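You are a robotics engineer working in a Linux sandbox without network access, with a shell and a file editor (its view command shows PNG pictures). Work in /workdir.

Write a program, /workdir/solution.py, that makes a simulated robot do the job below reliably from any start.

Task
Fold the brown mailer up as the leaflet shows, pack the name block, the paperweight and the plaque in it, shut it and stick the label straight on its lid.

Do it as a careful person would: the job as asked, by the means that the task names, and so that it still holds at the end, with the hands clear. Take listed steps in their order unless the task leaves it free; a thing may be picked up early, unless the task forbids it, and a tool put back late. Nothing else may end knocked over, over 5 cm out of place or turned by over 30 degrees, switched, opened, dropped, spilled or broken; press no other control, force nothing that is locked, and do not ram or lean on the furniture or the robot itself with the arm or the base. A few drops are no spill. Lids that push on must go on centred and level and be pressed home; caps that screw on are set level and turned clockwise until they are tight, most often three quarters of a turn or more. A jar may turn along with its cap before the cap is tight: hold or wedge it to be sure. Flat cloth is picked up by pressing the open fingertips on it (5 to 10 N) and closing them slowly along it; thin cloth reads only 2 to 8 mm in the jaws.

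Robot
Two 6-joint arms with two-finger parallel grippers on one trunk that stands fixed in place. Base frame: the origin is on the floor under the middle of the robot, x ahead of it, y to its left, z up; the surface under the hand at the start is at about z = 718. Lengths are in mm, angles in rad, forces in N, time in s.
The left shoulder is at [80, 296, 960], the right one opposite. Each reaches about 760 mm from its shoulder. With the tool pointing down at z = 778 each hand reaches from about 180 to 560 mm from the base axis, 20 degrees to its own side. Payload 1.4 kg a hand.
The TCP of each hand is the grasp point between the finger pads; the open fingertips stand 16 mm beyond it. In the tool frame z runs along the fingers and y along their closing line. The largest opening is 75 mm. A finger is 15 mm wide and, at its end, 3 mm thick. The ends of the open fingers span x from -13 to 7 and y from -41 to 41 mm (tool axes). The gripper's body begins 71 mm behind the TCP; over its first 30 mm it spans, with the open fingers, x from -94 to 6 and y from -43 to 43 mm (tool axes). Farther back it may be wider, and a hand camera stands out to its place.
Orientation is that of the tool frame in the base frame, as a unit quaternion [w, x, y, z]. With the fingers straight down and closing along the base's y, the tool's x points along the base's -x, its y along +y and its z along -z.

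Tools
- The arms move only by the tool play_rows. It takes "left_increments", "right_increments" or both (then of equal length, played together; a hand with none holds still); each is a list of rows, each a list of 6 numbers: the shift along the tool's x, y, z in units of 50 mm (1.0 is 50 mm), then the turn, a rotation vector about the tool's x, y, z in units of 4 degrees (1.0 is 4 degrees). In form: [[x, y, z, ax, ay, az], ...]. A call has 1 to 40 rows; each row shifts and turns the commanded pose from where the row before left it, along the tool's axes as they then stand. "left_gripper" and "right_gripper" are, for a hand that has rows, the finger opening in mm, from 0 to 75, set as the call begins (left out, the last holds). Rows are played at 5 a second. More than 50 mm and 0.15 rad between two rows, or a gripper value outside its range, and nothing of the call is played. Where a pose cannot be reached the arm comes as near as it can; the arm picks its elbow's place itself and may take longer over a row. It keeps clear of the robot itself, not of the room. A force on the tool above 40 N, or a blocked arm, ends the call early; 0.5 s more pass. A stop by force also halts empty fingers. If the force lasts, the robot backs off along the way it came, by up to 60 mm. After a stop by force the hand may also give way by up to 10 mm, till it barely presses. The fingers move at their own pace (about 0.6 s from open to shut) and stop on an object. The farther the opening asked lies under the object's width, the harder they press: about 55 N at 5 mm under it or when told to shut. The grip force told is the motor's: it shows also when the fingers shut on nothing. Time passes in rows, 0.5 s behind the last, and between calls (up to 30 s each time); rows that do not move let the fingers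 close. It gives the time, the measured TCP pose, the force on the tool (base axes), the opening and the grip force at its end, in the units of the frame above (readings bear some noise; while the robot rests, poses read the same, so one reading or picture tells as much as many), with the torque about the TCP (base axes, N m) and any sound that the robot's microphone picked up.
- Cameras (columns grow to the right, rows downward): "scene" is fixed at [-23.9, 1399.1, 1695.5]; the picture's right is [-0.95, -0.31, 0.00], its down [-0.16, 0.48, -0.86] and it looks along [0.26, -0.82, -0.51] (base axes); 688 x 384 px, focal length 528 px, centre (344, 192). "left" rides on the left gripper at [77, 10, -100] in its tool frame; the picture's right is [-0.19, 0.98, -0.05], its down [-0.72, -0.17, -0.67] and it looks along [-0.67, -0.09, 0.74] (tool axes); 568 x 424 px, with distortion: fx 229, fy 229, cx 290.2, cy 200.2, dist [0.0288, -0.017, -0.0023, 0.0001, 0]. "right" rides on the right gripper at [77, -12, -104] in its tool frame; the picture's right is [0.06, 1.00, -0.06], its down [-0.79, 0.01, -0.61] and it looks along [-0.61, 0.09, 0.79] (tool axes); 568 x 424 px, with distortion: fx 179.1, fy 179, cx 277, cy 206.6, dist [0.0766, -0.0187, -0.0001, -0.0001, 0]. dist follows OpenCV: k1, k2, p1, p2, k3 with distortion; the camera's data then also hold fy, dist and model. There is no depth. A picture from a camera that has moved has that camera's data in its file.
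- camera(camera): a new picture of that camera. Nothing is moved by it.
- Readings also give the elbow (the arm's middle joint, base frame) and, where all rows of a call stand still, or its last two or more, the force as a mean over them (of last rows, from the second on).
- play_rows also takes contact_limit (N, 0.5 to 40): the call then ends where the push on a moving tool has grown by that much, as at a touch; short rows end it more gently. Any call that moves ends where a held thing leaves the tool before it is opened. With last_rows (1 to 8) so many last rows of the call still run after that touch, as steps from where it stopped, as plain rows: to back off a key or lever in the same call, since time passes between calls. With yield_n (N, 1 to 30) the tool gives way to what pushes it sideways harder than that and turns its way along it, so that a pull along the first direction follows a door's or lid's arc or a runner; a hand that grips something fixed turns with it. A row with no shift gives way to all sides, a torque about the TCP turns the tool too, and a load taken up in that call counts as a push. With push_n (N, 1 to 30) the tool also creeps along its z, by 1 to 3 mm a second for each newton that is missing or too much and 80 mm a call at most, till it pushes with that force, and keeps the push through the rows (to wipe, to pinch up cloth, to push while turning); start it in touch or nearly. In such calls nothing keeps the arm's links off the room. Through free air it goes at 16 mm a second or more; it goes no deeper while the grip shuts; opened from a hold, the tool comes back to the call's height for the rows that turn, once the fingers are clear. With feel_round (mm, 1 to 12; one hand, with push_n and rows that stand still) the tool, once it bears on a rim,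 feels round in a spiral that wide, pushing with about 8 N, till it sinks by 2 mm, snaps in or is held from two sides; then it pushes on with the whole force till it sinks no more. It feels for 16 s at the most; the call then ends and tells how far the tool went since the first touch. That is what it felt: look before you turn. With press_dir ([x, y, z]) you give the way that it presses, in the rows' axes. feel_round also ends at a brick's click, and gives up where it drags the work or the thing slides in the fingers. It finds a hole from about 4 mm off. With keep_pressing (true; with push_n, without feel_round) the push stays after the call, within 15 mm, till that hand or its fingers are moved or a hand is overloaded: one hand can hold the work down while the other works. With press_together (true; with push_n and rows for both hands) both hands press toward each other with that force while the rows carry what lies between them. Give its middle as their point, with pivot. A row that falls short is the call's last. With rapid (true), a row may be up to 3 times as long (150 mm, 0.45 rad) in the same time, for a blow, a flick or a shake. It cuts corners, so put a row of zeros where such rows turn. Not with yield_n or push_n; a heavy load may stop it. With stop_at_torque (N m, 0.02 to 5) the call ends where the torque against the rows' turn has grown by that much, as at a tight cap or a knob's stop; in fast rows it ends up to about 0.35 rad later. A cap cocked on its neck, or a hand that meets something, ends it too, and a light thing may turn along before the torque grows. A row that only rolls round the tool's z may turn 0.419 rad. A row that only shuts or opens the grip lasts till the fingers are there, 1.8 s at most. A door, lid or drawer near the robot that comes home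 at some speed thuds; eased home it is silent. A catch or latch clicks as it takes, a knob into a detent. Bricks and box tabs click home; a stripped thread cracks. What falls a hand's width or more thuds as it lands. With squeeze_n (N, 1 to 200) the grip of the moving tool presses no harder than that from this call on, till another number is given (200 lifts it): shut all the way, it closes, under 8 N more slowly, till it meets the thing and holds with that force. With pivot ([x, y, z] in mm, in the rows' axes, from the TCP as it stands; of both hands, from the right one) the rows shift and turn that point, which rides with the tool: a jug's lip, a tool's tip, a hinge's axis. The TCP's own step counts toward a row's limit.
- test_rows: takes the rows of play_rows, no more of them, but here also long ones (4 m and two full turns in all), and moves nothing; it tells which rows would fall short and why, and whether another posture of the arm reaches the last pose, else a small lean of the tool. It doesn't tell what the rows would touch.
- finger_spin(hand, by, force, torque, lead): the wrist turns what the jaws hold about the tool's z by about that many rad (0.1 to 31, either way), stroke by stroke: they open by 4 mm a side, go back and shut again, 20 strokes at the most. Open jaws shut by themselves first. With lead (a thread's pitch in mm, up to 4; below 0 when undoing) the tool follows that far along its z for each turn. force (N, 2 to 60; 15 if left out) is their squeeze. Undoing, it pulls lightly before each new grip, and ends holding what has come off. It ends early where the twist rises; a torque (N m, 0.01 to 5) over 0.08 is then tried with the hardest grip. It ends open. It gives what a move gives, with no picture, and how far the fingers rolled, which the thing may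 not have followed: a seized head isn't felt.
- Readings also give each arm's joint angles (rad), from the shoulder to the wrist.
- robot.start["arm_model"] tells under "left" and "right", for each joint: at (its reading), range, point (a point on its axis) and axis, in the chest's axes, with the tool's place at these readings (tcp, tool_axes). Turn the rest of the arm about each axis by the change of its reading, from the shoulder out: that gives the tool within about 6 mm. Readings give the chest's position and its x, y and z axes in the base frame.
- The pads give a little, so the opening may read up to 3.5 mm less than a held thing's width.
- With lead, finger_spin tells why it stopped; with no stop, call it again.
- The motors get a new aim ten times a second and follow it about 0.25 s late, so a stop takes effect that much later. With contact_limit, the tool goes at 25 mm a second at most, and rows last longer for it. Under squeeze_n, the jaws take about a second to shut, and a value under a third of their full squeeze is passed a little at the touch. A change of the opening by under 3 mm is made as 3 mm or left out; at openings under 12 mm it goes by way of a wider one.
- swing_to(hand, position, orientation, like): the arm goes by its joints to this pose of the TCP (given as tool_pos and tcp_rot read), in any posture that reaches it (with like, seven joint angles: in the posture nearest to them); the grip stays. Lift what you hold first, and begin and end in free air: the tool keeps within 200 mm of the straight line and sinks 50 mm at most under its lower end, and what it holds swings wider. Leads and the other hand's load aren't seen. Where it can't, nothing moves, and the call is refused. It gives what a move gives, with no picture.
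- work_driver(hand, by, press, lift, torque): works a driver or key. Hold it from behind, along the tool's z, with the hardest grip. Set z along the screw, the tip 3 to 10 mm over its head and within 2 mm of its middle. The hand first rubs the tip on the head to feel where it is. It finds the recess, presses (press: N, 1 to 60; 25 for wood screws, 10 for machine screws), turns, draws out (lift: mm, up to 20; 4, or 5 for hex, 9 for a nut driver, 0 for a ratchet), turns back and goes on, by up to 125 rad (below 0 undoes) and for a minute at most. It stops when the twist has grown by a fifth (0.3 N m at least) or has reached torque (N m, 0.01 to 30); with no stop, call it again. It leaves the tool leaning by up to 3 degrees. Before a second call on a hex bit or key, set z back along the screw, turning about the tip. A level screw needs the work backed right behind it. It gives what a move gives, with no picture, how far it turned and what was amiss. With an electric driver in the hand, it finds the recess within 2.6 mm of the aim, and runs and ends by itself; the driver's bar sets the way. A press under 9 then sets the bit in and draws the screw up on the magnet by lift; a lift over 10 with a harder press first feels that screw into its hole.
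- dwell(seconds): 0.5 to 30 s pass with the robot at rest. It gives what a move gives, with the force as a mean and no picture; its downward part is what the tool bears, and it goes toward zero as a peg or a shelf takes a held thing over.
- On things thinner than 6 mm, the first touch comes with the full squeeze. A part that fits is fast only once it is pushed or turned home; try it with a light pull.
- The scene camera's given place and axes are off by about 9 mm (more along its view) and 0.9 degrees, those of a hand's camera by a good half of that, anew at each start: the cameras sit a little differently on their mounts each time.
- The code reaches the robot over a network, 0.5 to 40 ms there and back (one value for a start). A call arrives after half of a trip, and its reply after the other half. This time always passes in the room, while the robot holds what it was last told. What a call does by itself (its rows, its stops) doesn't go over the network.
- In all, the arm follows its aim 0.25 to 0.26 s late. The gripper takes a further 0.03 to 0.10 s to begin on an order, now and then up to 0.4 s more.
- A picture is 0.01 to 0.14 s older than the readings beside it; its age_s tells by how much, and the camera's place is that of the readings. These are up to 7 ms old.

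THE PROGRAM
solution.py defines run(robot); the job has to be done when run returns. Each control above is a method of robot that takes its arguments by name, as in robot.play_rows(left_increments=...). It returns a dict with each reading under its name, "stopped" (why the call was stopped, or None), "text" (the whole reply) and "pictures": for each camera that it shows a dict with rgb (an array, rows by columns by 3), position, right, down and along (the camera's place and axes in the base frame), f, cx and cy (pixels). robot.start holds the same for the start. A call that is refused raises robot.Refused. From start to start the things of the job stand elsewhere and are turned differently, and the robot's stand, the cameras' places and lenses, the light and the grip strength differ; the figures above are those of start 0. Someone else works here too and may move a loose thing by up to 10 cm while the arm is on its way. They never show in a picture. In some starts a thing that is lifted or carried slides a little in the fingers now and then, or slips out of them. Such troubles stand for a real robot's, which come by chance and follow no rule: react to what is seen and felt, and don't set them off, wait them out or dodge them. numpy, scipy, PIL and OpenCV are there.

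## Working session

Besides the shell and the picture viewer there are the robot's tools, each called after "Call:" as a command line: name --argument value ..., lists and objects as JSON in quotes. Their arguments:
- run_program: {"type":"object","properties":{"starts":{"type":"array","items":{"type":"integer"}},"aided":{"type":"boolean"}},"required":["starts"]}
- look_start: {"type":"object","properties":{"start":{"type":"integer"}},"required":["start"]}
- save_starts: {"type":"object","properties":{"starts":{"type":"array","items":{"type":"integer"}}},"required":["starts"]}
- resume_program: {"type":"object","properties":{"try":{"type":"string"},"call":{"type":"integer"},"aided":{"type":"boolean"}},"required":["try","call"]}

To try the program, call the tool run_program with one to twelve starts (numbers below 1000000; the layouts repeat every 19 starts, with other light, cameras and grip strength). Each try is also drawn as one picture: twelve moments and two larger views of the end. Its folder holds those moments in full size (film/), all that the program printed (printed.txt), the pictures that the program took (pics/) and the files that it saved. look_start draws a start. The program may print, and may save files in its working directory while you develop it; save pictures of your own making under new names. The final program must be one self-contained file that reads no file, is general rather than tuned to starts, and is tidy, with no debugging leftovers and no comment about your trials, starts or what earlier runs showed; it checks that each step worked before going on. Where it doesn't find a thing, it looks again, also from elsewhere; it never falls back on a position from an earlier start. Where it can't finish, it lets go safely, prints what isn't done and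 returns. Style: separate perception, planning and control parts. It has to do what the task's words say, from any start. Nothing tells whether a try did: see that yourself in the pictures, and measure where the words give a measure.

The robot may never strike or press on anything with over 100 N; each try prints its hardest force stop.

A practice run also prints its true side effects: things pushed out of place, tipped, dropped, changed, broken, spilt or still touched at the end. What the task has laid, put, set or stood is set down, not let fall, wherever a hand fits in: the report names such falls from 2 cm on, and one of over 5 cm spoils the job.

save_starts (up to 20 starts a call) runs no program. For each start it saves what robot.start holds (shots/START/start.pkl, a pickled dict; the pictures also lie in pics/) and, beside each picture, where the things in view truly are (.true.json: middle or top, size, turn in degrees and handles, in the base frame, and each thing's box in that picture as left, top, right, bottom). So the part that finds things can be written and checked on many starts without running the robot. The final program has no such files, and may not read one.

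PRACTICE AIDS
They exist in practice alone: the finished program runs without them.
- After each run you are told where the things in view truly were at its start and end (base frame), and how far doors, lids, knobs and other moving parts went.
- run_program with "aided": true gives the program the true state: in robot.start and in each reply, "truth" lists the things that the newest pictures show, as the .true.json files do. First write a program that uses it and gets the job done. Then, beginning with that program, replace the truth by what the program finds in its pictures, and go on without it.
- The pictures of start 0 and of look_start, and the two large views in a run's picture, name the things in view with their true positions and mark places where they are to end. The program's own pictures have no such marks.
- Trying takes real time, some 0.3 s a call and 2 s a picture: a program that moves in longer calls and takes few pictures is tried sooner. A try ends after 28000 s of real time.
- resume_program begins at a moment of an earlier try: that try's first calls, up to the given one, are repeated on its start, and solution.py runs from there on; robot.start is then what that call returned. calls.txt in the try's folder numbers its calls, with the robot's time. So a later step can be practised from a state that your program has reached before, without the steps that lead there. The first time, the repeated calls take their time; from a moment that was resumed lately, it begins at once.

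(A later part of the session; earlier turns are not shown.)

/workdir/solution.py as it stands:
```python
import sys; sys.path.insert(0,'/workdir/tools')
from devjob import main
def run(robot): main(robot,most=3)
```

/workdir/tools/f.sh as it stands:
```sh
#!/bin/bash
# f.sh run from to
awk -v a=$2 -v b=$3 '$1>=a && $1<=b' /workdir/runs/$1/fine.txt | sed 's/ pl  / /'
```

Call:
run_program --starts '[57,60,64,65]' --aided true

```text
start 57: the program ran to its end; ended at 1700 s after 700 calls; force stops 4, the hardest at 46 N; side effects: none; picture: runs/105_start57/film.png
truly, at the start (base frame, mm): brown mailer middle [348.0, 55.0, 719.0], turned -104.0 degrees; name block middle [280.0, 279.0, 727.0], turned -32.0 degrees; brown mailer inside top [352.0, 54.0, 721.0], turned -104.0 degrees; paperweight middle [506.0, 215.0, 726.0], turned 172.0 degrees; plaque middle [595.0, 267.0, 726.0], turned -151.0 degrees; label middle [557.0, -175.0, 793.0], turned -118.0 degrees; brown mailer right outer wall middle [319.0, -58.0, 719.0], turned to -0.0 degrees (shut 90.0, open 0.0); brown mailer right wall top middle [312.0, -88.0, 719.0], turned to 0.0 degrees (shut 90.0, open 0.0); brown mailer right inner wall middle [304.0, -117.0, 719.0], turned to 0.0 degrees (shut 90.0, open 0.0); brown mailer right back ear middle [398.0, -70.0, 719.0], turned to 0.0 degrees (shut 90.0, open 0.0); brown mailer right front ear middle [244.0, -30.0, 719.0], turned to -0.0 degrees (shut 90.0, open 0.0); brown mailer back wall middle [427.0, 35.0, 719.0], turned to -0.0 degrees (shut 90.0, open 0.0); brown mailer front wall middle [270.0, 75.0, 719.0], turned to 0.0 degrees (shut 90.0, open 0.0); brown mailer right lid wing middle [480.0, -79.0, 719.0], turned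 to 0.0 degrees (shut 90.0, open 0.0); brown mailer lid middle [503.0, 15.0, 719.0], turned to -0.0 degrees (shut 90.0, open 0.0); brown mailer left outer wall middle [377.0, 167.0, 719.0], turned to -0.0 degrees (shut 90.0, open 0.0)
truly, at the end (base frame, mm): brown mailer middle [401.0, -10.0, 719.0], turned -100.0 degrees; brown mailer inside top [405.0, -11.0, 721.0], turned -100.0 degrees; paperweight middle [523.0, 404.0, 726.0], turned -106.0 degrees; plaque middle [595.0, 267.0, 726.0], turned -151.0 degrees; label middle [557.0, -175.0, 793.0], turned -118.0 degrees; brown mailer right wall top middle [378.0, -136.0, 761.0], turned to 40.8 degrees (shut 90.0, open 0.0); brown mailer right inner wall middle [382.0, -112.0, 776.0], turned to 69.4 degrees (shut 90.0, open 0.0); brown mailer right lid wing middle [462.0, -120.0, 823.0], turned to 0.0 degrees (shut 90.0, open 0.0); brown mailer left inner wall middle [431.0, 153.0, 763.0], turned to 1.7 degrees (shut 90.0, open 0.0); brown mailer right outer wall middle [381.0, -117.0, 739.0], turned to 43.9 degrees (shut 90.0, open 0.0); brown mailer right front ear middle [353.0, -88.0, 748.0], turned to 89.6 degrees (shut 90.0, open 0.0); brown mailer left wall top middle [426.0, 128.0, 746.0], turned to 6.5 degrees (shut 90.0, open 0.0); brown mailer right back ear middle [418.0, -100.0, 748.0], turned to 88.8 degrees (shut 90.0, open 0.0); brown mailer left front ear middle [384.0, 80.0, 748.0], turned to 89.5 degrees (shut 90.0, open 0.0); brown mailer left outer wall middle [421.0, 101.0, 732.0], turned to 26.4 degrees (shut 90.0, open 0.0); brown mailer left lid wing middle [497.0, 71.0, 823.0], turned to 0.0 degrees (shut 90.0, open 0.0)
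truly, parts that move: brown mailer right outer wall turns from 90 (shut) to 0 (open) degrees: -0 at the start, -0 to 92 on the way, 43.9 at the end; brown mailer right wall top turns from 90 (shut) to 0 (open) degrees: 0 at the start, 0 to 76.6 on the way, 40.8 at the end; brown mailer right inner wall turns from 90 (shut) to 0 (open) degrees: 0 at the start, 0 to 116.8 on the way, 69.4 at the end; brown mailer right back ear turns from 90 (shut) to 0 (open) degrees: 0 at the start, -20.9 to 149.8 on the way, 88.8 at the end; brown mailer right front ear turns from 90 (shut) to 0 (open) degrees: -0 at the start, -38.6 to 151.1 on the way, 89.6 at the end; brown mailer back wall turns from 90 (shut) to 0 (open) degrees: -0 at the start, -0 to 143.6 on the way, 83 at the end; brown mailer front wall turns from 90 (shut) to 0 (open) degrees: 0 at the start, 0 to 149.2 on the way, 84.5 at the end; brown mailer right lid wing turns from 90 (shut) to 0 (open) degrees: 0 at the start, 0 to 0 on the way, 0 at the end

start 60: the program ran to its end; ended at 798 s after 301 calls; force stops 0; side effects: none; picture: runs/105_start60/film.png
truly, at the start (base frame, mm): brown mailer middle [435.0, -40.0, 731.0], turned -28.0 degrees; name block middle [375.0, 213.0, 738.0], turned 95.0 degrees; brown mailer inside top [437.0, -36.0, 732.0], turned -28.0 degrees; paperweight middle [597.0, 316.0, 737.0], turned -91.0 degrees; plaque middle [504.0, 346.0, 737.0], turned 166.0 degrees; label middle [477.0, -305.0, 805.0], turned -62.0 degrees; label feeder middle [515.0, -284.0, 767.0], turned -62.0 degrees; brown mailer front wall middle [398.0, -111.0, 731.0], turned to 0.0 degrees (shut 90.0, open 0.0); brown mailer right front ear middle [494.0, -160.0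, 731.0], turned to -0.0 degrees (shut 90.0, open 0.0)
truly, at the end (base frame, mm): brown mailer middle [415.0, 96.0, 731.0], turned -100.0 degrees; brown mailer inside top [419.0, 95.0, 732.0], turned -100.0 degrees; paperweight middle [597.0, 316.0, 737.0], turned -91.0 degrees; plaque middle [504.0, 346.0, 737.0], turned 166.0 degrees; label middle [477.0, -305.0, 805.0], turned -62.0 degrees; brown mailer left front ear middle [369.0, 213.0, 756.0], turned to -23.8 degrees (shut 90.0, open 0.0); brown mailer left inner wall middle [447.0, 270.0, 731.0], turned to -0.0 degrees (shut 90.0, open 0.0); brown mailer left wall top middle [442.0, 241.0, 731.0], turned to -0.0 degrees (shut 90.0, open 0.0); brown mailer left outer wall middle [436.0, 210.0, 731.0], turned to 0.2 degrees (shut 90.0, open 0.0); brown mailer left lid wing middle [523.0, 175.0, 830.0], turned to -0.0 degrees (shut 90.0, open 0.0); label feeder middle [515.0, -284.0, 767.0], turned -62.0 degrees; brown mailer front wall middle [359.0, 107.0, 758.0], turned to 82.2 degrees (shut 90.0, open 0.0); brown mailer left back ear middle [496.0, 191.0, 756.0], turned to -8.4 degrees (shut 90.0, open 0.0); brown mailer lid middle [505.0, 80.0, 829.0], turned to -21.0 degrees (shut 90.0, open 0.0); brown mailer tuck flap middle [545.0, 72.0, 893.0], turned to -1.1 degrees (shut 90.0, open 0.0); brown mailer right inner wall middle [383.0, -78.0, 731.0], turned to -0.0 degrees (shut 90.0, open 0.0)
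truly, parts that move: brown mailer front wall turns from 90 (shut) to 0 (open) degrees: 0 at the start, 0 to 150.8 on the way, 82.2 at the end; brown mailer right front ear turns from 90 (shut) to 0 (open) degrees: -0 at the start, -52.2 to -0 on the way, -26.1 at the end; brown mailer left lid wing turns from 90 (shut) to 0 (open) degrees: 0 at the start, 0 to 0 on the way, -0 at the end; brown mailer left back ear turns from 90 (shut) to 0 (open) degrees: 0 at the start, -20.1 to 0 on the way, -8.4 at the end; brown mailer left inner wall turns from 90 (shut) to 0 (open) degrees: 0 at the start, 0 to 0 on the way, -0 at the end; brown mailer left wall top turns from 90 (shut) to 0 (open) degrees: 0 at the start, 0 to 0 on the way, -0 at the end; brown mailer left outer wall turns from 90 (shut) to 0 (open) degrees: -0 at the start, -0 to 0.3 on the way, 0.2 at the end; brown mailer tuck flap turns from 90 (shut) to 0 (open) degrees: -0 at the start, -3.8 to 6.4 on the way, -1.1 at the end

start 64: the program ran to its end; ended at 1308 s after 528 calls; force stops 1, the hardest at 40 N; side effects: none; picture: runs/105_start64/film.png
truly, at the start (base frame, mm): brown mailer middle [394.0, 45.0, 721.0], turned -142.0 degrees; name block middle [310.0, 250.0, 729.0], turned 92.0 degrees; brown mailer inside top [396.0, 42.0, 723.0], turned -142.0 degrees; paperweight middle [392.0, 349.0, 728.0], turned -152.0 degrees; plaque middle [484.0, 423.0, 728.0], turned 45.0 degrees; label middle [491.0, -299.0, 795.0], turned -91.0 degrees; brown mailer left front ear middle [430.0, 174.0, 721.0], turned to -0.0 degrees (shut 90.0, open 0.0); brown mailer front wall middle [344.0, 108.0, 721.0], turned to 0.0 degrees (shut 90.0, open 0.0); brown mailer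 left wall top middle [510.0, 135.0, 721.0], turned to 0.0 degrees (shut 90.0, open 0.0); brown mailer left inner wall middle [534.0, 154.0, 721.0], turned to 0.0 degrees (shut 90.0, open 0.0); brown mailer left outer wall middle [485.0, 116.0, 721.0], turned to -0.0 degrees (shut 90.0, open 0.0); label feeder middle [534.0, -300.0, 757.0], turned -91.0 degrees; brown mailer right lid wing middle [416.0, -142.0, 721.0], turned to 0.0 degrees (shut 90.0, open 0.0); brown mailer right front ear middle [259.0, 41.0, 721.0], turned to -0.0 degrees (shut 90.0, open 0.0); brown mailer left back ear middle [528.0, 49.0, 721.0], turned to 0.0 degrees (shut 90.0, open 0.0); brown mailer right back ear middle [357.0, -85.0, 721.0], turned to 0.0 degrees (shut 90.0, open 0.0)
truly, at the end (base frame, mm): brown mailer middle [428.0, 105.0, 721.0], turned -101.0 degrees; name block middle [310.0, 250.0, 729.0], turned 92.0 degrees; brown mailer inside top [432.0, 104.0, 723.0], turned -101.0 degrees; paperweight middle [392.0, 349.0, 728.0], turned -152.0 degrees; plaque middle [484.0, 423.0, 728.0], turned 45.0 degrees; label middle [491.0, -299.0, 795.0], turned -91.0 degrees; brown mailer left inner wall middle [459.0, 267.0, 764.0], turned to 5.4 degrees (shut 90.0, open 0.0); brown mailer left front ear middle [410.0, 195.0, 750.0], turned to 90.0 degrees (shut 90.0, open 0.0); brown mailer left wall top middle [454.0, 244.0, 745.0], turned to 9.9 degrees (shut 90.0, open 0.0); brown mailer left lid wing middle [523.0, 186.0, 825.0], turned to -0.0 degrees (shut 90.0, open 0.0); brown mailer left outer wall middle [449.0, 217.0, 732.0], turned to 23.8 degrees (shut 90.0, open 0.0); label feeder middle [534.0, -300.0, 757.0], turned -91.0 degrees; brown mailer front wall middle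 [372.0, 115.0, 748.0], turned to 81.9 degrees (shut 90.0, open 0.0); brown mailer left back ear middle [477.0, 184.0, 750.0], turned to 85.7 degrees (shut 90.0, open 0.0); brown mailer tuck flap middle [533.0, 85.0, 894.0], turned to -1.2 degrees (shut 90.0, open 0.0); brown mailer lid middle [505.0, 90.0, 824.0], turned to -15.3 degrees (shut 90.0, open 0.0)
truly, parts that move: brown mailer left front ear turns from 90 (shut) to 0 (open) degrees: -0 at the start, -49.1 to 160.3 on the way, 90 at the end; brown mailer front wall turns from 90 (shut) to 0 (open) degrees: 0 at the start, 0 to 151.9 on the way, 81.9 at the end; brown mailer left wall top turns from 90 (shut) to 0 (open) degrees: 0 at the start, -0.2 to 30.5 on the way, 9.9 at the end; brown mailer left inner wall turns from 90 (shut) to 0 (open) degrees: 0 at the start, 0 to 19.8 on the way, 5.4 at the end; brown mailer left outer wall turns from 90 (shut) to 0 (open) degrees: -0 at the start, -0 to 64.4 on the way, 23.8 at the end; brown mailer right lid wing turns from 90 (shut) to 0 (open) degrees: 0 at the start, 0 to 0 on the way, 0 at the end; brown mailer right front ear turns from 90 (shut) to 0 (open) degrees: -0 at the start, -49.1 to 145.9 on the way, 82.1 at the end; brown mailer left back ear turns from 90 (shut) to 0 (open) degrees: 0 at the start, -26.5 to 144.9 on the way, 85.7 at the end

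start 65: the program ran to its end; ended at 1374 s after 568 calls; force stops 1, the hardest at 40 N; side effects: none; picture: runs/105_start65/film.png
truly, at the start (base frame, mm): brown mailer middle [458.0, 58.0, 726.0], turned 168.0 degrees; name block middle [267.0, 302.0, 733.0], turned 65.0 degrees; brown mailer inside top [457.0, 54.0, 727.0], turned 168.0 degrees; paperweight middle [361.0, 422.0, 732.0], turned -68.0 degrees; plaque middle [478.0, 274.0, 732.0], turned -171.0 degrees; label middle [549.0, -261.0, 800.0], turned -78.0 degrees; brown mailer right front ear middle [368.0, 158.0, 726.0], turned to -0.0 degrees (shut 90.0, open 0.0); brown mailer right inner wall middle [284.0, 94.0, 726.0], turned to 0.0 degrees (shut 90.0, open 0.0); brown mailer right wall top middle [314.0, 88.0, 726.0], turned to 0.0 degrees (shut 90.0, open 0.0); brown mailer right outer wall middle [344.0, 82.0, 726.0], turned to -0.0 degrees (shut 90.0, open 0.0); brown mailer front wall middle [474.0, 137.0, 726.0], turned to 0.0 degrees (shut 90.0, open 0.0); brown mailer tuck flap middle [410.0, -173.0, 726.0], turned to -0.0 degrees (shut 90.0, open 0.0); brown mailer right back ear middle [335.0, 2.0, 726.0], turned to 0.0 degrees (shut 90.0, open 0.0); label feeder middle [591.0, -252.0, 762.0], turned -78.0 degrees; brown mailer right lid wing middle [330.0, -80.0, 726.0], turned to 0.0 degrees (shut 90.0, open 0.0); brown mailer lid middle [425.0, -99.0, 726.0], turned to -0.0 degrees (shut 90.0, open 0.0)
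truly, at the end (base frame, mm): brown mailer middle [436.0, 115.0, 726.0], turned -102.0 degrees; name block middle [267.0, 302.0, 733.0], turned 65.0 degrees; brown mailer inside top [440.0, 114.0, 727.0], turned -102.0 degrees; paperweight middle [361.0, 422.0, 732.0], turned -68.0 degrees; plaque middle [534.0, 471.0, 732.0], turned -60.0 degrees; label middle [549.0, -261.0, 800.0], turned -78.0 degrees; brown mailer left inner wall middle [469.0, 277.0, 768.0], turned to 6.4 degrees (shut 90.0, open 0.0); brown mailer left front ear middle [420.0, 205.0, 755.0], turned to 90.0 degrees (shut 90.0, open 0.0); brown mailer left wall top middle [464.0, 254.0, 750.0], turned to 8.0 degrees (shut 90.0, open 0.0); brown mailer left lid wing middle [533.0, 194.0, 829.0], turned to -0.0 degrees (shut 90.0, open 0.0); brown mailer left outer wall middle [459.0, 226.0, 737.0], turned to 23.7 degrees (shut 90.0, open 0.0); brown mailer front wall middle [380.0, 126.0, 753.0], turned to 82.2 degrees (shut 90.0, open 0.0); brown mailer left back ear middle [486.0, 194.0, 754.0], turned to 84.2 degrees (shut 90.0, open 0.0); brown mailer tuck flap middle [541.0, 93.0, 899.0], turned to -1.2 degrees (shut 90.0, open 0.0); brown mailer lid middle [513.0, 99.0, 829.0], turned to -16.0 degrees (shut 90.0, open 0.0); brown mailer back wall middle [491.0, 103.0, 753.0], turned to 84.0 degrees (shut 90.0, open 0.0)
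truly, parts that move: brown mailer right front ear turns from 90 (shut) to 0 (open) degrees: -0 at the start, -27.4 to 148.6 on the way, 84.4 at the end; brown mailer right inner wall turns from 90 (shut) to 0 (open) degrees: 0 at the start, 0 to 112.6 on the way, 59.5 at the end; brown mailer right wall top turns from 90 (shut) to 0 (open) degrees: 0 at the start, 0 to 84.1 on the way, 45.9 at the end; brown mailer right outer wall turns from 90 (shut) to 0 (open) degrees: -0 at the start, -0 to 91.1 on the way, 48.3 at the end; brown mailer front wall turns from 90 (shut) to 0 (open) degrees: 0 at the start, 0 to 146 on the way, 82.2 at the end; brown mailer tuck flap turns from 90 (shut) to 0 (open) degrees: -0 at the start, -1.4 to 5.8 on the way, -1.2 at the end; brown mailer right back ear turns from 90 (shut) to 0 (open) degrees: 0 at the start, -24.4 to 147.5 on the way, 82.3 at the end; brown mailer right lid wing turns from 90 (shut) to 0 (open) degrees: 0 at the start, 0 to 0 on the way, -0 at the end
```

```bash
cd /workdir && python tools/l.py 105
```

```text
== 105_start57
S1@44 M44 l-1[176,0]>[400,60,-180] carry 47 paperweight l [511,213,-2] > [525,400,80] put 65 pap[-381,85,7,-2,0] =[348,55,-104] err[0,0,0,0] M76 l-1[176,0]>[400,100,-180] > 85 l row4 44 N > 86 stopped (left hand): the force on the tool passed its limit at 45 N (the readings are !! 103 lost 1 4 =[372,118,-136] err[-1,-1,0,0] carry 114 name block l [282,278,328] > [275,400,60] put 133 nam[-128,-274,8,-163,0] = err[-1,-1,0,0] F144 l-1[0]r1 =[373,118,-136] f26 err[0,-1,0,0]
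S2@184 M184 l-1[176,0]>[400,80,-180] > 193 l row3 42 N > 194 stopped (left hand): the force on the tool passed its limit at 46 N (the readings ar !! 209 lost 1 4 =[381,105,-161] err[0,-1,1,0] M218 l-1[115,0]>[400,80,-180] =[395,74,-177] err[1,0,1,0] F237 r+1[15]r0 =[395,74,-176] err[1,0,0,0] F280 r+1[15]r1 > 304 l forearm 20 N =[395,74,-177] b83 l-15 rbe-8 lbe-8 err[1,0,1,0]
S3@323 F323 l+1[15]r0 =[395,73,-177] f89 rfe-20 lfe-20 err[1,-1,1,0]
S4@351 M351 r+1[30,-54,27]>[400,-20,-100] =[397,-21,-100] f87 b79 err[0,0,0,0] F377 r+1[]r0 = f84 rfe90 err[0,0,0,0]
S5@404 F404 r+1[]r0 =[397,-22,-100] b75 rbe89 err[-1,1,0,0]
S6@432 F432 l-1[]r0 =[398,-21,-100] lfe90 err[0,0,0,0]
S7@459 F459 l-1[]r0 = b71 lbe87 err[0,0,0,0]
S8@486 F486 r+1[0,50]r0 =[397,-22,-100] ro32 rt12 ri6 err[0,0,0,0] ro+7 rt-12
S9@521 F521 l-1[0,50]r0 =[398,-22,-100] f82 ro24 rt10 lo35 lt8 li3 err[-1,0,0,0] ro+7 rt-9 lbe+5
S10@555 F555 r+1[0,28]r0 !! 605 the tabs do not click home @ fold_side:259  =[396,-23,-101] b83 ro51 rt40 ri69 lo27 err[-1,0,0,0] F617 r+1[0,20]r0 !! 646 the side is caught on the ears @ fold_side:245  =[399,-15,-101] rfe88 ro43 ri68 err[0,0,0,0] lbe+6 F658 r+1[0,28]r1 =[401,-10,-100] f84 rfe90 ri69 err[0,0,0,0] lbe+6 !! 699 could not roll the right side in: the side is caught on the @ complete:45
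== 105_start60
S1@44 F44 r-1[0]r0 =[435,-40,-28] f24 err[0,-1,0,0]
S2@85 F85 l-1[30]r0 > 105 r forearm 5 N =[435,-39,-27] b82 l-21 rbe-8 lbe-8 err[0,0,0,0]
S3@127 F127 r-1[0]r1 = f90 rfe-24 lfe-24 err[0,1,0,0]
S4@156 M156 l-1[30,-53,27]>[420,120,-90] carry 159 name block l [381,216,95] > [375,500,0] put 178 nam[-301,450,7,27,0] = err[0,0,0,0] M189 l-1[30,-53,27]>[420,100,-100] =[416,97,-100] f88 b79 err[1,1,0,0] F216 r+1[]r0 =[416,96,-100] f82 err[0,1,0,0] F244 r+1[]r1 =[415,96,-100] err[-1,1,-1,0] F272 r+1[]r0 = rfe-26 err[-1,2,-1,0] lfe-7 !! 300 could not fold the right front ear: it does not stay as it s @ complete:45
== 105_start64
S1@44 F44 l+1[0]r0 =[394,45,-142] f24 err[-1,0,0,0]
S2@84 M84 l-1[176,0]>[380,40,-180] =[380,43,-179] err[0,0,0,0] F105 r+1[30]r0 > 129 l forearm 5 N =[379,43,-179] b84 l-15 rbe-13 lbe-13 err[-1,0,0,0]
S3@148 F148 l+1[15]r0 =[379,42,-179] f91 rfe-26 lfe-26 err[-2,-1,0,0]
S4@176 M176 r+1[30,-55,27]>[420,100,-100] =[419,102,-99] f84 b79 err[0,1,-1,0] F202 r+1[]r0 = rfe86 err[0,1,0,0]
S5@229 F229 r+1[]r0 = b74 rbe88 err[0,1,0,0]
S6@257 F257 l-1[]r0 =[422,100,-101] lfe95 err[0,2,0,0]
S7@284 F284 l-1[]r0 =[423,101,-101] lbe86 err[0,1,0,0]
S8@311 F311 r+1[0,50]r0 =[423,100,-101] ro31 rt13 ri6 err[-1,1,0,0] ro+7 rt-13
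S9@346 F346 l-1[0,44]r0 =[423,101,-101] ro23 rt11 lo32 lt12 li7 err[0,0,0,0] ro+6 rt-11 lo+6 lt-12
S10@380 F380 r+1[0,28]r0 > 408 l row2 40 N !! 433 the tabs do not click home @ fold_side:259  =[423,101,-102] f82 b84 ro51 rt46 ri66 lfe90 lo24 lt10 err[0,1,1,0] lo+6 lt-9 F445 r+1[0,20]r0 !! 474 the side is caught on the ears @ fold_side:245  =[425,105,-101] f85 ro44 ri63 err[0,1,0,0] lbe+6 lt-9 F486 r+1[0,28]r1 =[428,105,-101] f82 rfe82 ro50 ri55 err[0,1,0,0] lbe+6 lo+5 lt-9 !! 527 could not roll the right side in: the side is caught on the @ complete:45
== 105_start65
S1@44 F44 l+1[0]r0 =[458,58,168] f24 err[-1,-1,0,0]
S2@84 F84 r+1[15]r0 =[458,59,168] b84 l-16 rbe-11 lbe-11 err[-1,0,0,0]
S3@127 F127 l+1[0]r1 = f87 rfe-13 lfe-13 err[-1,0,0,0]
S4@155 M155 l+1[30,-54,27]>[420,120,260] carry 158 plaque l [472,276,10] > [500,500,100] !! 170 the fingers missed their hold @ carry:134 pick_up:26 grip:191  = err[-1,0,0,0] M181 l+1[30,-54,27]>[420,120,260] carry 184 plaque l [474,333,10] > [525,475,120] put 203 pla[11,-419,6,132,0] = err[-1,0,0,0] M214 l+1[30,-54,27]>[420,120,260] =[430,116,-101] b74 err[-1,1,0,0] F241 r+1[]r0 = f82 rfe88 err[-1,1,0,-1]
S5@269 F269 r+1[]r0 =[430,115,-101] b73 rbe87 err[-1,1,0,0]
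S6@297 F297 l-1[]r0 =[431,113,-101] lfe93 err[-1,2,-1,0]
S7@324 F324 l-1[]r0 = b75 lbe84 err[-2,2,-1,0]
S8@351 F351 r+1[0,50]r0 =[431,114,-101] ro32 rt11 ri6 err[-1,2,-1,0] ro+8 rt-11
S9@386 F386 l-1[0,44]r0 =[431,113,-101] ro24 rt9 lo32 lt10 li8 err[-2,2,-1,0] ro+6 lo+7 lt-10
S10@420 F420 r+1[0,28]r0 > 448 l row2 40 N !! 473 the tabs do not click home @ fold_side:259  =[430,111,-102] b84 rbe85 ro51 rt44 ri65 lfe90 lo24 lt8 err[-1,1,0,0] lbe+5 lo+6 F485 r+1[0,20]r0 !! 514 the side is caught on the ears @ fold_side:245  =[434,115,-102] ro45 ri62 err[-1,1,0,-1] lbe+5 lo+6 F526 r+1[0,28]r1 =[436,115,-102] rfe84 rbe82 ro48 ri60 err[-1,1,0,-1] lbe+5 lo+6 !! 567 could not roll the right side in: the side is caught on the @ complete:45
```

```bash
cd /workdir; tools/f.sh 105_start65 420 476 | cut -c1-120
```

```text
421 r[490,-65,284] d[1,-2,2] F[-1,2,1] g75
422 l[-208,-194,281] d[0,-3,-1] F[0,0,0] g24
423 l[-87,1,76] d[0,0,0] F[-1,-4,1] g24
425 l[-88,27,22] d[-2,2,1] F[0,-4,1] g24
426 l[-87,27,22] d[-2,3,1] F[0,-1,1] g2 lbe90
427 l[-85,24,14] d[1,6,6] F[0,3,12] g2 f84 b84
428 l[-86,27,18] d[0,10,8] F[0,1,-1] g2
429 l[-86,20,13] d[-1,2,3] F[0,1,-1] g23 lbe84
430 l[-86,5,17] d[1,-1,0] F[0,-1,-1] g23 lo30
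431 l[-85,5,17] d[1,-1,0] F[1,1,0] g2 lfe91 lbe91
432 l[-86,0,3] d[0,-6,-4] F[1,0,13] g2 f93 b93
433 dw 
434 l[-86,4,8] d[1,-1,0] F[1,-1,0] g2 x434
435 l[-82,4,8] d[2,0,0] F[0,0,1] g23 f88 b84 lbe84 lo28 y115
436 l[-82,1,70] d[2,-3,1] F[-1,0,-3] g23
437 l[-24,-2,32] d[0,-1,1] F[0,0,2] g50
439 l[-23,-1,2] d[1,0,1] F[-1,0,13] g49 f82 lo24
440 l[-24,-4,0] d[1,-3,-2] F[0,3,18] g49 lt8
441 r[494,-60,283] d[1,-3,1] F[1,1,1] g0
442 r[222,-26,32] d[0,1,1] F[1,1,2] g0
444 r[94,-5,73] d[-3,-2,2] F[4,-2,0] g0 ro82 rt13
445 r[75,-3,51] d[-6,0,1] F[6,-3,4] g44 rfe97 rbe98 ro91 rt83 ri19
446 r[70,-2,37] d[-4,2,0] F[4,-2,4] g38 rfe94 rbe90 ri41
447 r[74,-2,22] d[-3,2,-1] F[2,0,3] g34 rfe90 ro88 ri64
448 r[84,-2,22] d[-4,1,0] F[5,-3,1] g8 ro90 rt69 ri111 y117
449 sw 
450 sw 
451 r[86,0,22] d[-2,3,1] F[-6,2,-1] g8
452 r[86,0,20] d[-2,3,2] F[-3,-1,11] g9
453 r[87,-2,7] d[0,1,-7] F[-1,0,11] g9 rt73 ri107
454 r[84,-1,11] d[-2,3,-6] F[-4,2,-9] g9
455 r[86,-4,14] d[2,-2,-4] F[-1,0,-2] g18
456 r[85,-2,15] d[-2,0,-2] F[-5,3,-5] g8
457 r[86,-3,13] d[-1,-1,-1] F[0,-1,7] g9
458 r[87,-5,3] d[0,-2,-7] F[0,0,11] g9
459 r[84,-3,8] d[-2,0,-6] F[-2,1,-10] g9 y115
460 r[85,-5,11] d[1,-2,-4] F[-2,1,-2] g18
461 r[84,-1,15] d[3,-1,-7] F[-8,4,-12] g9 rt71 ri109 x430 y111 tilt2
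462 r[84,-3,13] d[3,-2,-7] F[-3,1,-6] g9
463 r[85,-6,8] d[4,-6,-9] F[3,-2,11] g9 tilt0
464 r[84,-3,14] d[3,-2,-6] F[-1,1,-10] g9
465 r[80,-2,20] d[1,-1,-1] F[1,0,-1] g18
466 r[81,-1,22] d[2,-1,0] F[-1,1,0] g30
467 r[82,-1,68] d[1,0,-1] F[0,0,-1] g30
468 r[80,-1,66] d[2,-1,0] F[4,-1,1] g0 rfe87 rbe87 ro53 rt45 ri65
469 r[73,-2,54] d[-5,-1,-3] F[1,-2,19] g0 rfe106 rbe101 ro62 ri74
470 r[72,1,58] d[-6,1,2] F[1,-1,4] g0 rfe104 rbe88
471 r[79,-14,118] d[1,0,0] F[0,0,-2] g0 rfe88 ri65
472 l[-26,3,6] d[3,1,3] F[0,-1,1] g50
473 l[-47,-4,61] d[-1,-1,-1] F[1,1,-2] g50
474 sw 
475 sw 
476 r[488,-55,282] d[0,-1,0] F[1,2,2] g75
```

```bash
cd /workdir && grep -l "fold_side" runs/0[89]*/log.txt runs/10[0-2]*/log.txt | while read f; do echo $f $(grep -A3 "fold_side" $f | grep -v glance | cut -c1-90 | tr '\n' '|' | cut -c1-330); done
```

```text
runs/085_start39/log.txt fold 337 r+1 fold_side[0, 50, 28] r0 + l-1 grip_ears[35] r0|!! 362 the finger slipped off the edge @ fold:79 fold_side:187 raise_side:172 pry:109 expe|= 368 t891 [433,27,-87] f83 b66 l33|fold 368 r+1 fold_side[0, 44, 28] r1 + l-1 grip_ears[35] r0|> 392 the left forearm leant on something, up to 4 N|--|fold 409 r+1 fold_side[0, 3
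runs/085_start43/log.txt fold 328 r+1 fold_side[0, 50, 28] r0 + l-1 grip_ears[35] r0|= 369 t895 [414,86,-87] f84 b60 l38 lbe72|fold 369 r+1 fold_side[0, 44, 28] r1 + l-1 grip_ears[35] r0|> 395 stopped in row 2 (right hand): the held thing left the tool; the commanded pose is n|--|fold 414 r+1 fold_side[0, 44, 28] r1 + l-1 grip_ears[25] r1|> 434 stopped
runs/085_start46/log.txt fold 300 r+1 fold_side[0, 50, 28] r0 + l-1 grip_ears[35] r0|= 341 t844 [408,95,-91] f85 b53 rt5 lfe91|fold 341 r+1 fold_side[15, 50, 28] r1 + l-1 grip_ears[35] r0|> 367 stopped in row 2 (right hand): the force on the tool passed its limit at 49 N (the r|!! 372 a move ended early (stopped in row 2 (right hand): the force @ fold:7
runs/087_start43/log.txt fold 405 r+1 fold_side[0, 28] r0 + l-1 grip_ears[35] r0|> 427 stopped in row 2 (left hand): the force on the tool passed its limit at 40 N (the re|!! 432 a move ended early (stopped in row 2 (left hand): the force @ fold:79 fold_side:212|= 438 t972 [408,56,-92] f84 b92 ro50 rt42 ri56 lo33|fold 438 r+1 fold_side[15, 28] r1 + l-1
runs/090_start43/log.txt fold 405 r+1 fold_side[0, 28] r0 + l-1 pin[16, 50] r0|= 433 t962 [398,64,-90] b78 ro50 rt33 ri64 lo30|fold 433 r+1 fold_side[0, 20] r1 + l-1 pin[16, 50] r0|= 461 t1008 [398,64,-90] f82 b84 ri70|
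runs/091_start43/log.txt fold 405 r+1 fold_side[0, 28] r0 + l-1 grip_ears[35] r0|= 441 t977 [399,70,-89] f88 b85 ro50 rt38 ri57 lo29|fold 441 r+1 fold_side[15, 28] r1 + l-1 grip_ears[35] r0|= 472 t1027 [401,69,-89] ro30 ri68|
runs/092_start43/log.txt fold 405 r+1 fold_side[0, 28] r0 + l-1 grip_ears[35] r0|= 452 t989 [400,69,-90] f88 b85 ro50 rt57 ri35 lo30|fold 452 r+1 fold_side[15, 28] r1 + l-1 grip_ears[35] r0|> 471 stopped in row 2 (right hand): the force on the tool passed its limit at 44 N (the r|
runs/093_start43/log.txt fold 405 r+1 fold_side[0, 28] r0 + l-1 grip_ears[35] r0|= 453 t989 [399,68,-90] f87 b84 l-16 ro51 rt39 ri65 lo32|fold 453 r+1 fold_side[15, 28] r1 + l-1 grip_ears[35] r0|
runs/094_start43/log.txt fold 405 r+1 fold_side[0, 28] r0 + l-1 pin_upright[35, 16, 50] r0|--|fold 458 l-1 fold_side[0, 28] r0 + r+1 pin[16, 50] r0|= 497 t1055 [393,68,-91] lbe89 lo51 lt54 li47|fold 497 l-1 fold_side[0, 20] r1 + r+1 pin[16, 50] r0|--|!! 537 a move ended early (stopped in row 1 (right hand): the force @ fold:79 fold_side:22|= 543 t1121 [
runs/095_start43/log.txt fold 458 l-1 fold_side[0, 28] r0 + r+1 pin[16, 50] r0|!! 487 test @ fold:79 fold_side:228|= 493 t1047 [394,68,-91] lfe89 lbe90 lo64 lt66 li21|fold 493 l-1 fold_side[15, 28] r1 + r+1 pin[16, 50] r0|= 551 t1124 [393,63,-91] lfe91 lbe87 lo66 lt55|fold 551 l-1 fold_side[0, 28] r0 + r+1 pin[16, 50] r1|= 609 t1196 [385,53,-92] lo62|
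runs/096_start43/log.txt fold 458 l-1 fold_side[0, 28] r0 + r+1 pin[16, 50] r0|!! 487 test @ fold:79 fold_side:229|= 493 t1048 [394,68,-91] lfe90 lo64 lt65 li21|fold 493 l-1 fold_side[15, 28] r1 + r+1 pin[16, 50] r0|> 521 stopped in row 2 (left hand): the force on the tool passed its limit at 49 N (the re|--|fold 559 l-1 fold_side[0, 28] r0 + r+1 pin[16
runs/097_start43/log.txt fold 458 l-1 fold_side[0, 28] r0 + r+1 pin[16, 50] r0|!! 487 test @ fold:79 fold_side:230|= 493 t1048 [393,68,-91] lfe89 lo64 lt66 li21|fold 493 l-1 fold_side[15, 28] r1 + r+1 pin[16, 50] r0|!! 525 the side lies on the ears @ fold:79 fold_side:229 expect:205|= 531 t1106 [393,65,-91] lo52 lt56|fold 531 l-1 fold_side[0, 20] r1 + r
runs/098_start43/log.txt fold 458 l-1 fold_side[0, 28] r0 + r+1 pin[16, 50] r0|!! 487 test @ fold:79 fold_side:230|= 493 t1047 [394,68,-91] lfe89 lo63 lt66 li21|fold 493 l-1 fold_side[0, 20] r1 + r+1 pin[16, 50] r0|= 553 t1135 [393,68,-91] b90 lfe116 lbe117 lo7 lt154 li23|fold 553 l-1 fold_side[15, 20] r2 + r+1 pin[16, 50] r0|= 613 t1222 [390,67,-91] lf
runs/099_start43/log.txt fold 458 l-1 fold_side[0, 28] r0 + r+1 pin[16, 50] r0|!! 487 test @ fold:79 fold_side:232|= 493 t1048 [394,68,-91] lfe89 lo62 lt66 li21|fold 493 l-1 fold_side[15, 28] r1 + r+1 pin[16, 50] r0|> 526 heard: click, click|
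```

```bash
cd /workdir && echo 094 right; tools/f.sh 094_start43 426 446 | cut -c1-110; echo 099 left; tools/f.sh 099_start43 476 486 | cut -c1-110;  tools/f.sh 099_start43 512 532 | cut -c1-110; echo 57; tools/f.sh 105_start57 577 590 | cut -c1-110;  echo 64; tools/f.sh 105_start64 404 415 | cut -c1-110; cat runs/099_start43/solution.py; sed -n 108,118p dev/acts.py
```

```text
094 right
426 r[423,-127,282] d[2,-2,0] F[0,2,1] g0
427 r[224,-24,32] d[-1,0,0] F[1,-1,1] g0
429 r[194,-29,18] d[-1,-1,0] F[1,0,2] g0
430 r[170,-29,34] d[-2,-1,2] F[1,-1,0] g0 ro34
431 r[151,-28,48] d[-2,0,2] F[1,1,-2] g0 ro47
432 r[134,-29,59] d[-2,0,2] F[1,1,-3] g0 ro55
433 r[121,-29,67] d[-1,-1,1] F[1,2,-3] g0 ro64 rt4
434 r[97,-5,75] d[-3,-1,1] F[1,-1,-2] g0 ro84
435 r[101,-5,78] d[-6,0,2] F[7,-4,3] g44 rfe96 rbe99 ro91 rt19 ri11
436 r[92,-6,72] d[-3,-1,0] F[6,-3,3] g44 rt43
437 r[84,-5,60] d[-3,0,-1] F[6,-3,3] g44 rt76
438 r[80,-4,50] d[-2,0,-1] F[4,-2,5] g44 rt86 ri23
439 r[79,-4,40] d[-2,1,0] F[-1,0,4] g44 rbe91 ri40
440 r[78,-3,27] d[-3,1,-1] F[1,-2,3] g31 rfe89 ro88 ri61
441 r[84,-2,27] d[-1,2,-1] F[-2,2,0] g14 ro90 rt72 ri99
442 r[86,-1,28] d[-2,2,-3] F[-3,3,-7] g9 rt68 ri112
443 r[87,-2,26] d[-1,1,-2] F[0,-2,3] g9
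444 r[89,-4,21] d[1,-1,-2] F[-1,-3,18] g10 rt81 ri100
445 r[87,-1,25] d[-1,2,-2] F[-2,0,-1] g9
446 r[89,-4,25] d[1,0,-2] F[-2,1,-2] g30
099 left
476 l[-112,-27,66] d[4,0,3] F[-2,3,-1] g0 lo70 lt2 li1
477 l[-94,-4,72] d[2,-1,0] F[0,2,-2] g0 lbe89 lo86
478 l[-103,-4,76] d[0,-1,-1] F[-4,-2,0] g44 lo90 lt17 li10
479 l[-94,-5,70] d[-3,-2,-2] F[-5,-1,3] g44 lt45
480 l[-81,-4,60] d[1,-1,-1] F[-4,-1,4] g44 lt79
481 l[-77,-4,48] d[2,-2,-3] F[-1,0,5] g44 lt99
482 l[-73,-3,37] d[0,-1,-1] F[-1,-1,4] g38 li26
483 l[-74,-1,23] d[1,2,0] F[1,0,4] g33 li44
484 l[-74,-1,23] d[1,2,0] F[1,-3,2] g33
485 l[-76,-18,83] d[-1,-1,-2] F[1,2,-1] g33 lbe87 lo64 lt66 li24
486 r[24,3,5] d[-2,1,2] F[0,0,1] g51
512 l[-88,-11,43] d[1,-9,-2] F[-5,-2,-1] g0 lo90
513 dw 
514 l[-106,-5,52] d[-2,-3,-2] F[0,0,-2] g0 lo72
515 l[-106,-2,72] d[-2,-1,0] F[0,1,-2] g0 lbe87 lo53
516 l[-136,-1,72] d[1,1,0] F[0,3,-2] g66 lt59
517 l[-110,-1,70] d[1,0,0] F[-2,-3,1] g66 lo72 lt65
518 l[-88,-3,63] d[3,-2,0] F[-1,1,2] g66 lbe89 lo82 lt70 li23
519 l[-81,-3,55] d[3,-2,-1] F[-2,-2,1] g66 lo87 lt75 li25
520 l[-81,-4,46] d[1,-2,-1] F[0,0,3] g66 lt84 li28
521 l[-68,-5,45] d[-1,-3,-1] F[-6,0,1] g36 lo90 li31
522 l[-73,-3,37] d[-1,-1,-1] F[-1,0,2] g36 lt96
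523 l[-74,-2,22] d[1,0,-1] F[0,0,4] g33 lt99 li46
524 l[-79,-2,21] d[1,0,2] F[-5,-5,17] g18 lbe90 lt82 li83
525 l[-84,-2,23] d[1,0,1] F[0,-3,2] g9 lt69 li111
526 l[-84,-3,20] d[0,-1,1] F[-1,-3,16] g9 lt80 li100
527 l[-86,-2,13] d[-1,-1,-1] F[0,-2,18] g9 b89
528 l[-84,-1,15] d[0,1,-2] F[0,1,-2] g9
529 l[-84,-1,17] d[1,1,-1] F[0,1,-2] g30
530 l[-86,-3,67] d[-1,-1,-3] F[0,1,-2] g30
531 l[-80,-1,66] d[1,1,0] F[-1,-1,1] g0 li99
532 l[-79,-1,57] d[2,0,0] F[-1,-1,5] g0
57
577 r[221,-29,31] d[-2,2,-1] F[1,0,2] g0
579 r[94,-6,73] d[-5,0,1] F[1,-1,-3] g0 ro83 rt14
580 r[77,-5,52] d[-5,1,1] F[1,0,5] g43 rfe102 rbe105 ro92 rt77 ri28
581 r[72,-4,40] d[-4,2,2] F[1,0,5] g38 rfe98 rbe98 ri49
582 r[75,-3,24] d[-3,3,1] F[-1,0,4] g31 rfe92 rbe89 ro89 ri73
583 r[86,-3,23] d[-3,3,1] F[-2,-1,4] g8 rfe90 rt67 ri113
584 r[86,-4,22] d[-2,3,3] F[2,-5,15] g9
585 r[87,-5,11] d[-2,2,-3] F[-1,-1,15] g9
586 r[85,-2,15] d[-2,2,-2] F[-1,1,-3] g9
587 r[81,-2,18] d[-3,1,-1] F[-1,2,-3] g18 rt63 ri106
588 r[85,-2,18] d[-2,1,0] F[-3,1,3] g8 rt65 ri115
589 r[86,-2,17] d[-2,1,2] F[2,-5,15] g9
590 r[86,-3,8] d[-1,0,-2] F[-1,-1,14] g9
64
404 r[98,-5,73] d[-2,-1,1] F[3,-3,1] g0 ro80 rt15
405 r[80,-4,52] d[-3,0,1] F[6,-2,5] g44 rfe98 rbe100 ro91 rt83 ri24
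406 r[73,-2,39] d[-4,2,1] F[3,-2,3] g38 rfe96 rbe91 ri42
407 r[77,-1,22] d[-3,3,-1] F[2,-2,2] g34 rfe90 rbe89 ro89 rt85 ri64
408 r[84,-2,23] d[-6,3,1] F[3,-2,1] g8 ro90 rt68 ri112
409 sw 
410 sw 
411 r[85,0,23] d[-4,4,1] F[-7,2,0] g8
412 r[86,-1,21] d[-4,4,2] F[0,-3,10] g9
413 r[88,-3,12] d[-2,2,-2] F[-1,-2,16] g9 rt74 ri107
414 r[85,0,17] d[-4,4,-1] F[-2,0,-2] g9
415 r[87,-4,19] d[1,0,0] F[0,0,0] g18
import sys; sys.path.insert(0,'/workdir/tools')
from devjob import *
import hands
def patch(job,spy,L):
    go=Hand.go; S={'n':0}
    def g(self,*k,**o):
        if o.get('gap')==33 and not S['n']: S['n']=1; go(self,*k,**o); raise Setback('test')
        go(self,*k,**o)
    Hand.go=g
def run(robot): main(robot,resume='094_start43/at458',most=3,split=('fold_side','g'),patch=patch)
def roll_side(c,h,M):
    k=-SIDE[h]
    K=lambda x,z,g,F,az=-90,le=28:(M@at([k*x,-3,z],ori(az,le,-90,k),[1,k*(g/2+1.5),16]),M[:3,:3]@[k*F[0],0,F[1]])
    c.go(**{h:K(100,98,0,(-1.5,0),-55,32)},squeeze_n=200)
    c.go(**{h:[K(76,98,50,(-2,0),-70,30),K(58,88,50,(-2,-2)),K(50,72,50,(-2,-3)),K(48,59,50,(0,-4)),K(50,42,50,(0,-4))]},**G(h,50)); c.say('c',h)
    for x,z,g,F in [(55.5,33,38,(0,-4)),(64,22,27,(0,-4)),(74,15,16,(0,-3)),(80,13,6,(0,-3))]:
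        c.go(**{h:K(x,z,g,F)},**G(h,g),hold=1); c.say('r%d'%x,h)
    c.go(**{h:K(69,15,30,(0,0))},**G(h,30),hold=3); c.say('open',h)
    c.go(**{h:K(69,70,30,(0,0))}); c.go(**{h:K(79,66,0,(0,0))},**G(h,0),hold=2)
    c.go(**{h:[K(79,57,0,(0,-f)) for f in (0,8,16)]},hold=2); c.say('home',h)
    c.go(**{h:[K(79,57,0,(0,0)),K(79,75,0,(0,0))]}); c.say('off',h)
```

```bash
cd /workdir && tools/f.sh 105_start65 503 516 | cut -c1-110; echo; tools/f.sh 105_start65 545 557 | cut -c1-110; echo 60; tools/f.sh 105_start60 221 228 | cut -c1-110;  tools/f.sh 105_start60 250 255 | cut -c1-110; echo 57; tools/f.sh 105_start57 77 92 | cut -c1-110
```

```text
504 r[89,-7,48] d[-5,-1,3] F[6,-3,1] g0 rfe90 rbe90 ro90
505 dw 
506 r[111,-5,71] d[2,1,-1] F[1,0,-2] g0 rfe88 rbe87 ro52
507 r[141,-4,70] d[-1,2,-1] F[-4,2,0] g66
508 r[89,-7,46] d[4,-1,-1] F[2,0,4] g66 rfe85 ro42 rt56
509 r[89,-8,47] d[18,-3,2] F[8,-1,10] g37 rfe101 rbe99 rt68 ri54
510 r[103,-8,37] d[26,-2,0] F[0,2,6] g37 b86 rfe84 rbe75 ro26 ri57
511 r[101,-8,38] d[25,-2,1] F[9,-2,3] g37 rbe80
512 r[78,-15,100] d[2,0,0] F[0,0,-2] g39 b84 rfe88 ro45 rt46 ri62
513 l[-20,1,5] d[2,2,3] F[-1,-1,0] g49
514 l[-37,-7,61] d[1,-1,-1] F[0,0,-2] g49
515 sw 
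516 sw 

545 r[89,-8,46] d[-1,-5,1] F[3,0,1] g0 rfe90 rbe90 ro90
546 dw 
547 r[108,-5,71] d[3,-1,-1] F[-1,0,-2] g0 rfe88 rbe87 ro52
548 r[138,-3,71] d[0,1,-1] F[-3,2,-1] g66
549 r[87,-6,46] d[5,-2,0] F[3,0,5] g66 rfe77 ro41 rt55 ri66
550 r[88,-6,48] d[21,-2,2] F[10,-2,11] g37 rfe98 rbe94 ro45 rt71 ri49
551 r[101,-5,40] d[28,-1,2] F[5,-2,8] g37 rfe73 rbe82 ro30 ri51
552 r[101,-5,40] d[28,-1,2] F[7,-2,6] g37
553 r[75,-16,97] d[2,2,-2] F[0,1,-2] g39 rfe84 ro48 rt46 ri60
554 l[-22,1,5] d[3,1,2] F[0,-2,1] g50
555 l[-40,-7,60] d[2,-2,-2] F[1,0,-2] g50
556 sw 
557 sw 
60
221 l[-24,1,2] d[1,0,1] F[-3,2,15] g50 f86
222 l[-25,-1,1] d[-1,-2,-2] F[-1,0,18] g50
223 r[472,-74,280] d[0,-2,0] F[0,-1,0] g0
224 r[115,-86,24] d[1,1,0] F[1,0,0] g0 f82 rfe-48
226 r[57,-33,13] d[-2,-5,3] F[2,-2,2] g0 rfe-25
227 dw 
228 r[116,-35,28] d[0,1,0] F[-1,1,-3] g0
250 l[-26,-2,0] d[0,-3,-4] F[-2,2,20] g50
251 r[472,-74,280] d[1,-3,-1] F[-1,1,1] g0
252 r[115,-81,19] d[1,10,0] F[4,4,2] g0 rfe-41
254 r[57,-37,15] d[-1,-7,1] F[1,-1,2] g0
255 dw 
57
77 r[416,22,288] d[1,-1,-1] F[-1,2,2] g75
78 l[-176,1,31] d[0,1,0] F[0,0,1] g75
80 l[-176,1,2] d[0,1,1] F[1,3,13] g75
81 l[-176,0,1] d[0,0,-2] F[1,3,20] g75
82 l[-181,3,2] d[-3,6,-1] F[6,-3,17] g75 x365 y83 yaw-115
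83 l[-177,8,1] d[5,5,-1] F[6,-8,21] g75 x373 y105 yaw-126
84 l[-172,15,-1] d[10,1,-4] F[6,-11,25] g75 y117 yaw-136
85 l[-176,16,5] d[-2,-47,1] F[0,0,9] g74
86 sw 
87 sw 
88 l[-178,18,7] d[-5,-48,3] F[1,-4,7] g74
89 l[-181,26,9] d[-24,-89,7] F[-1,-11,31] g73
90 l[-180,35,8] d[-48,-116,4] F[-10,-14,31] g72
91 l[-185,41,18] d[-53,-110,13] F[-3,-9,13] g74
92 l[-148,92,58] d[-27,-48,-7] F[-2,1,-2] g75
```

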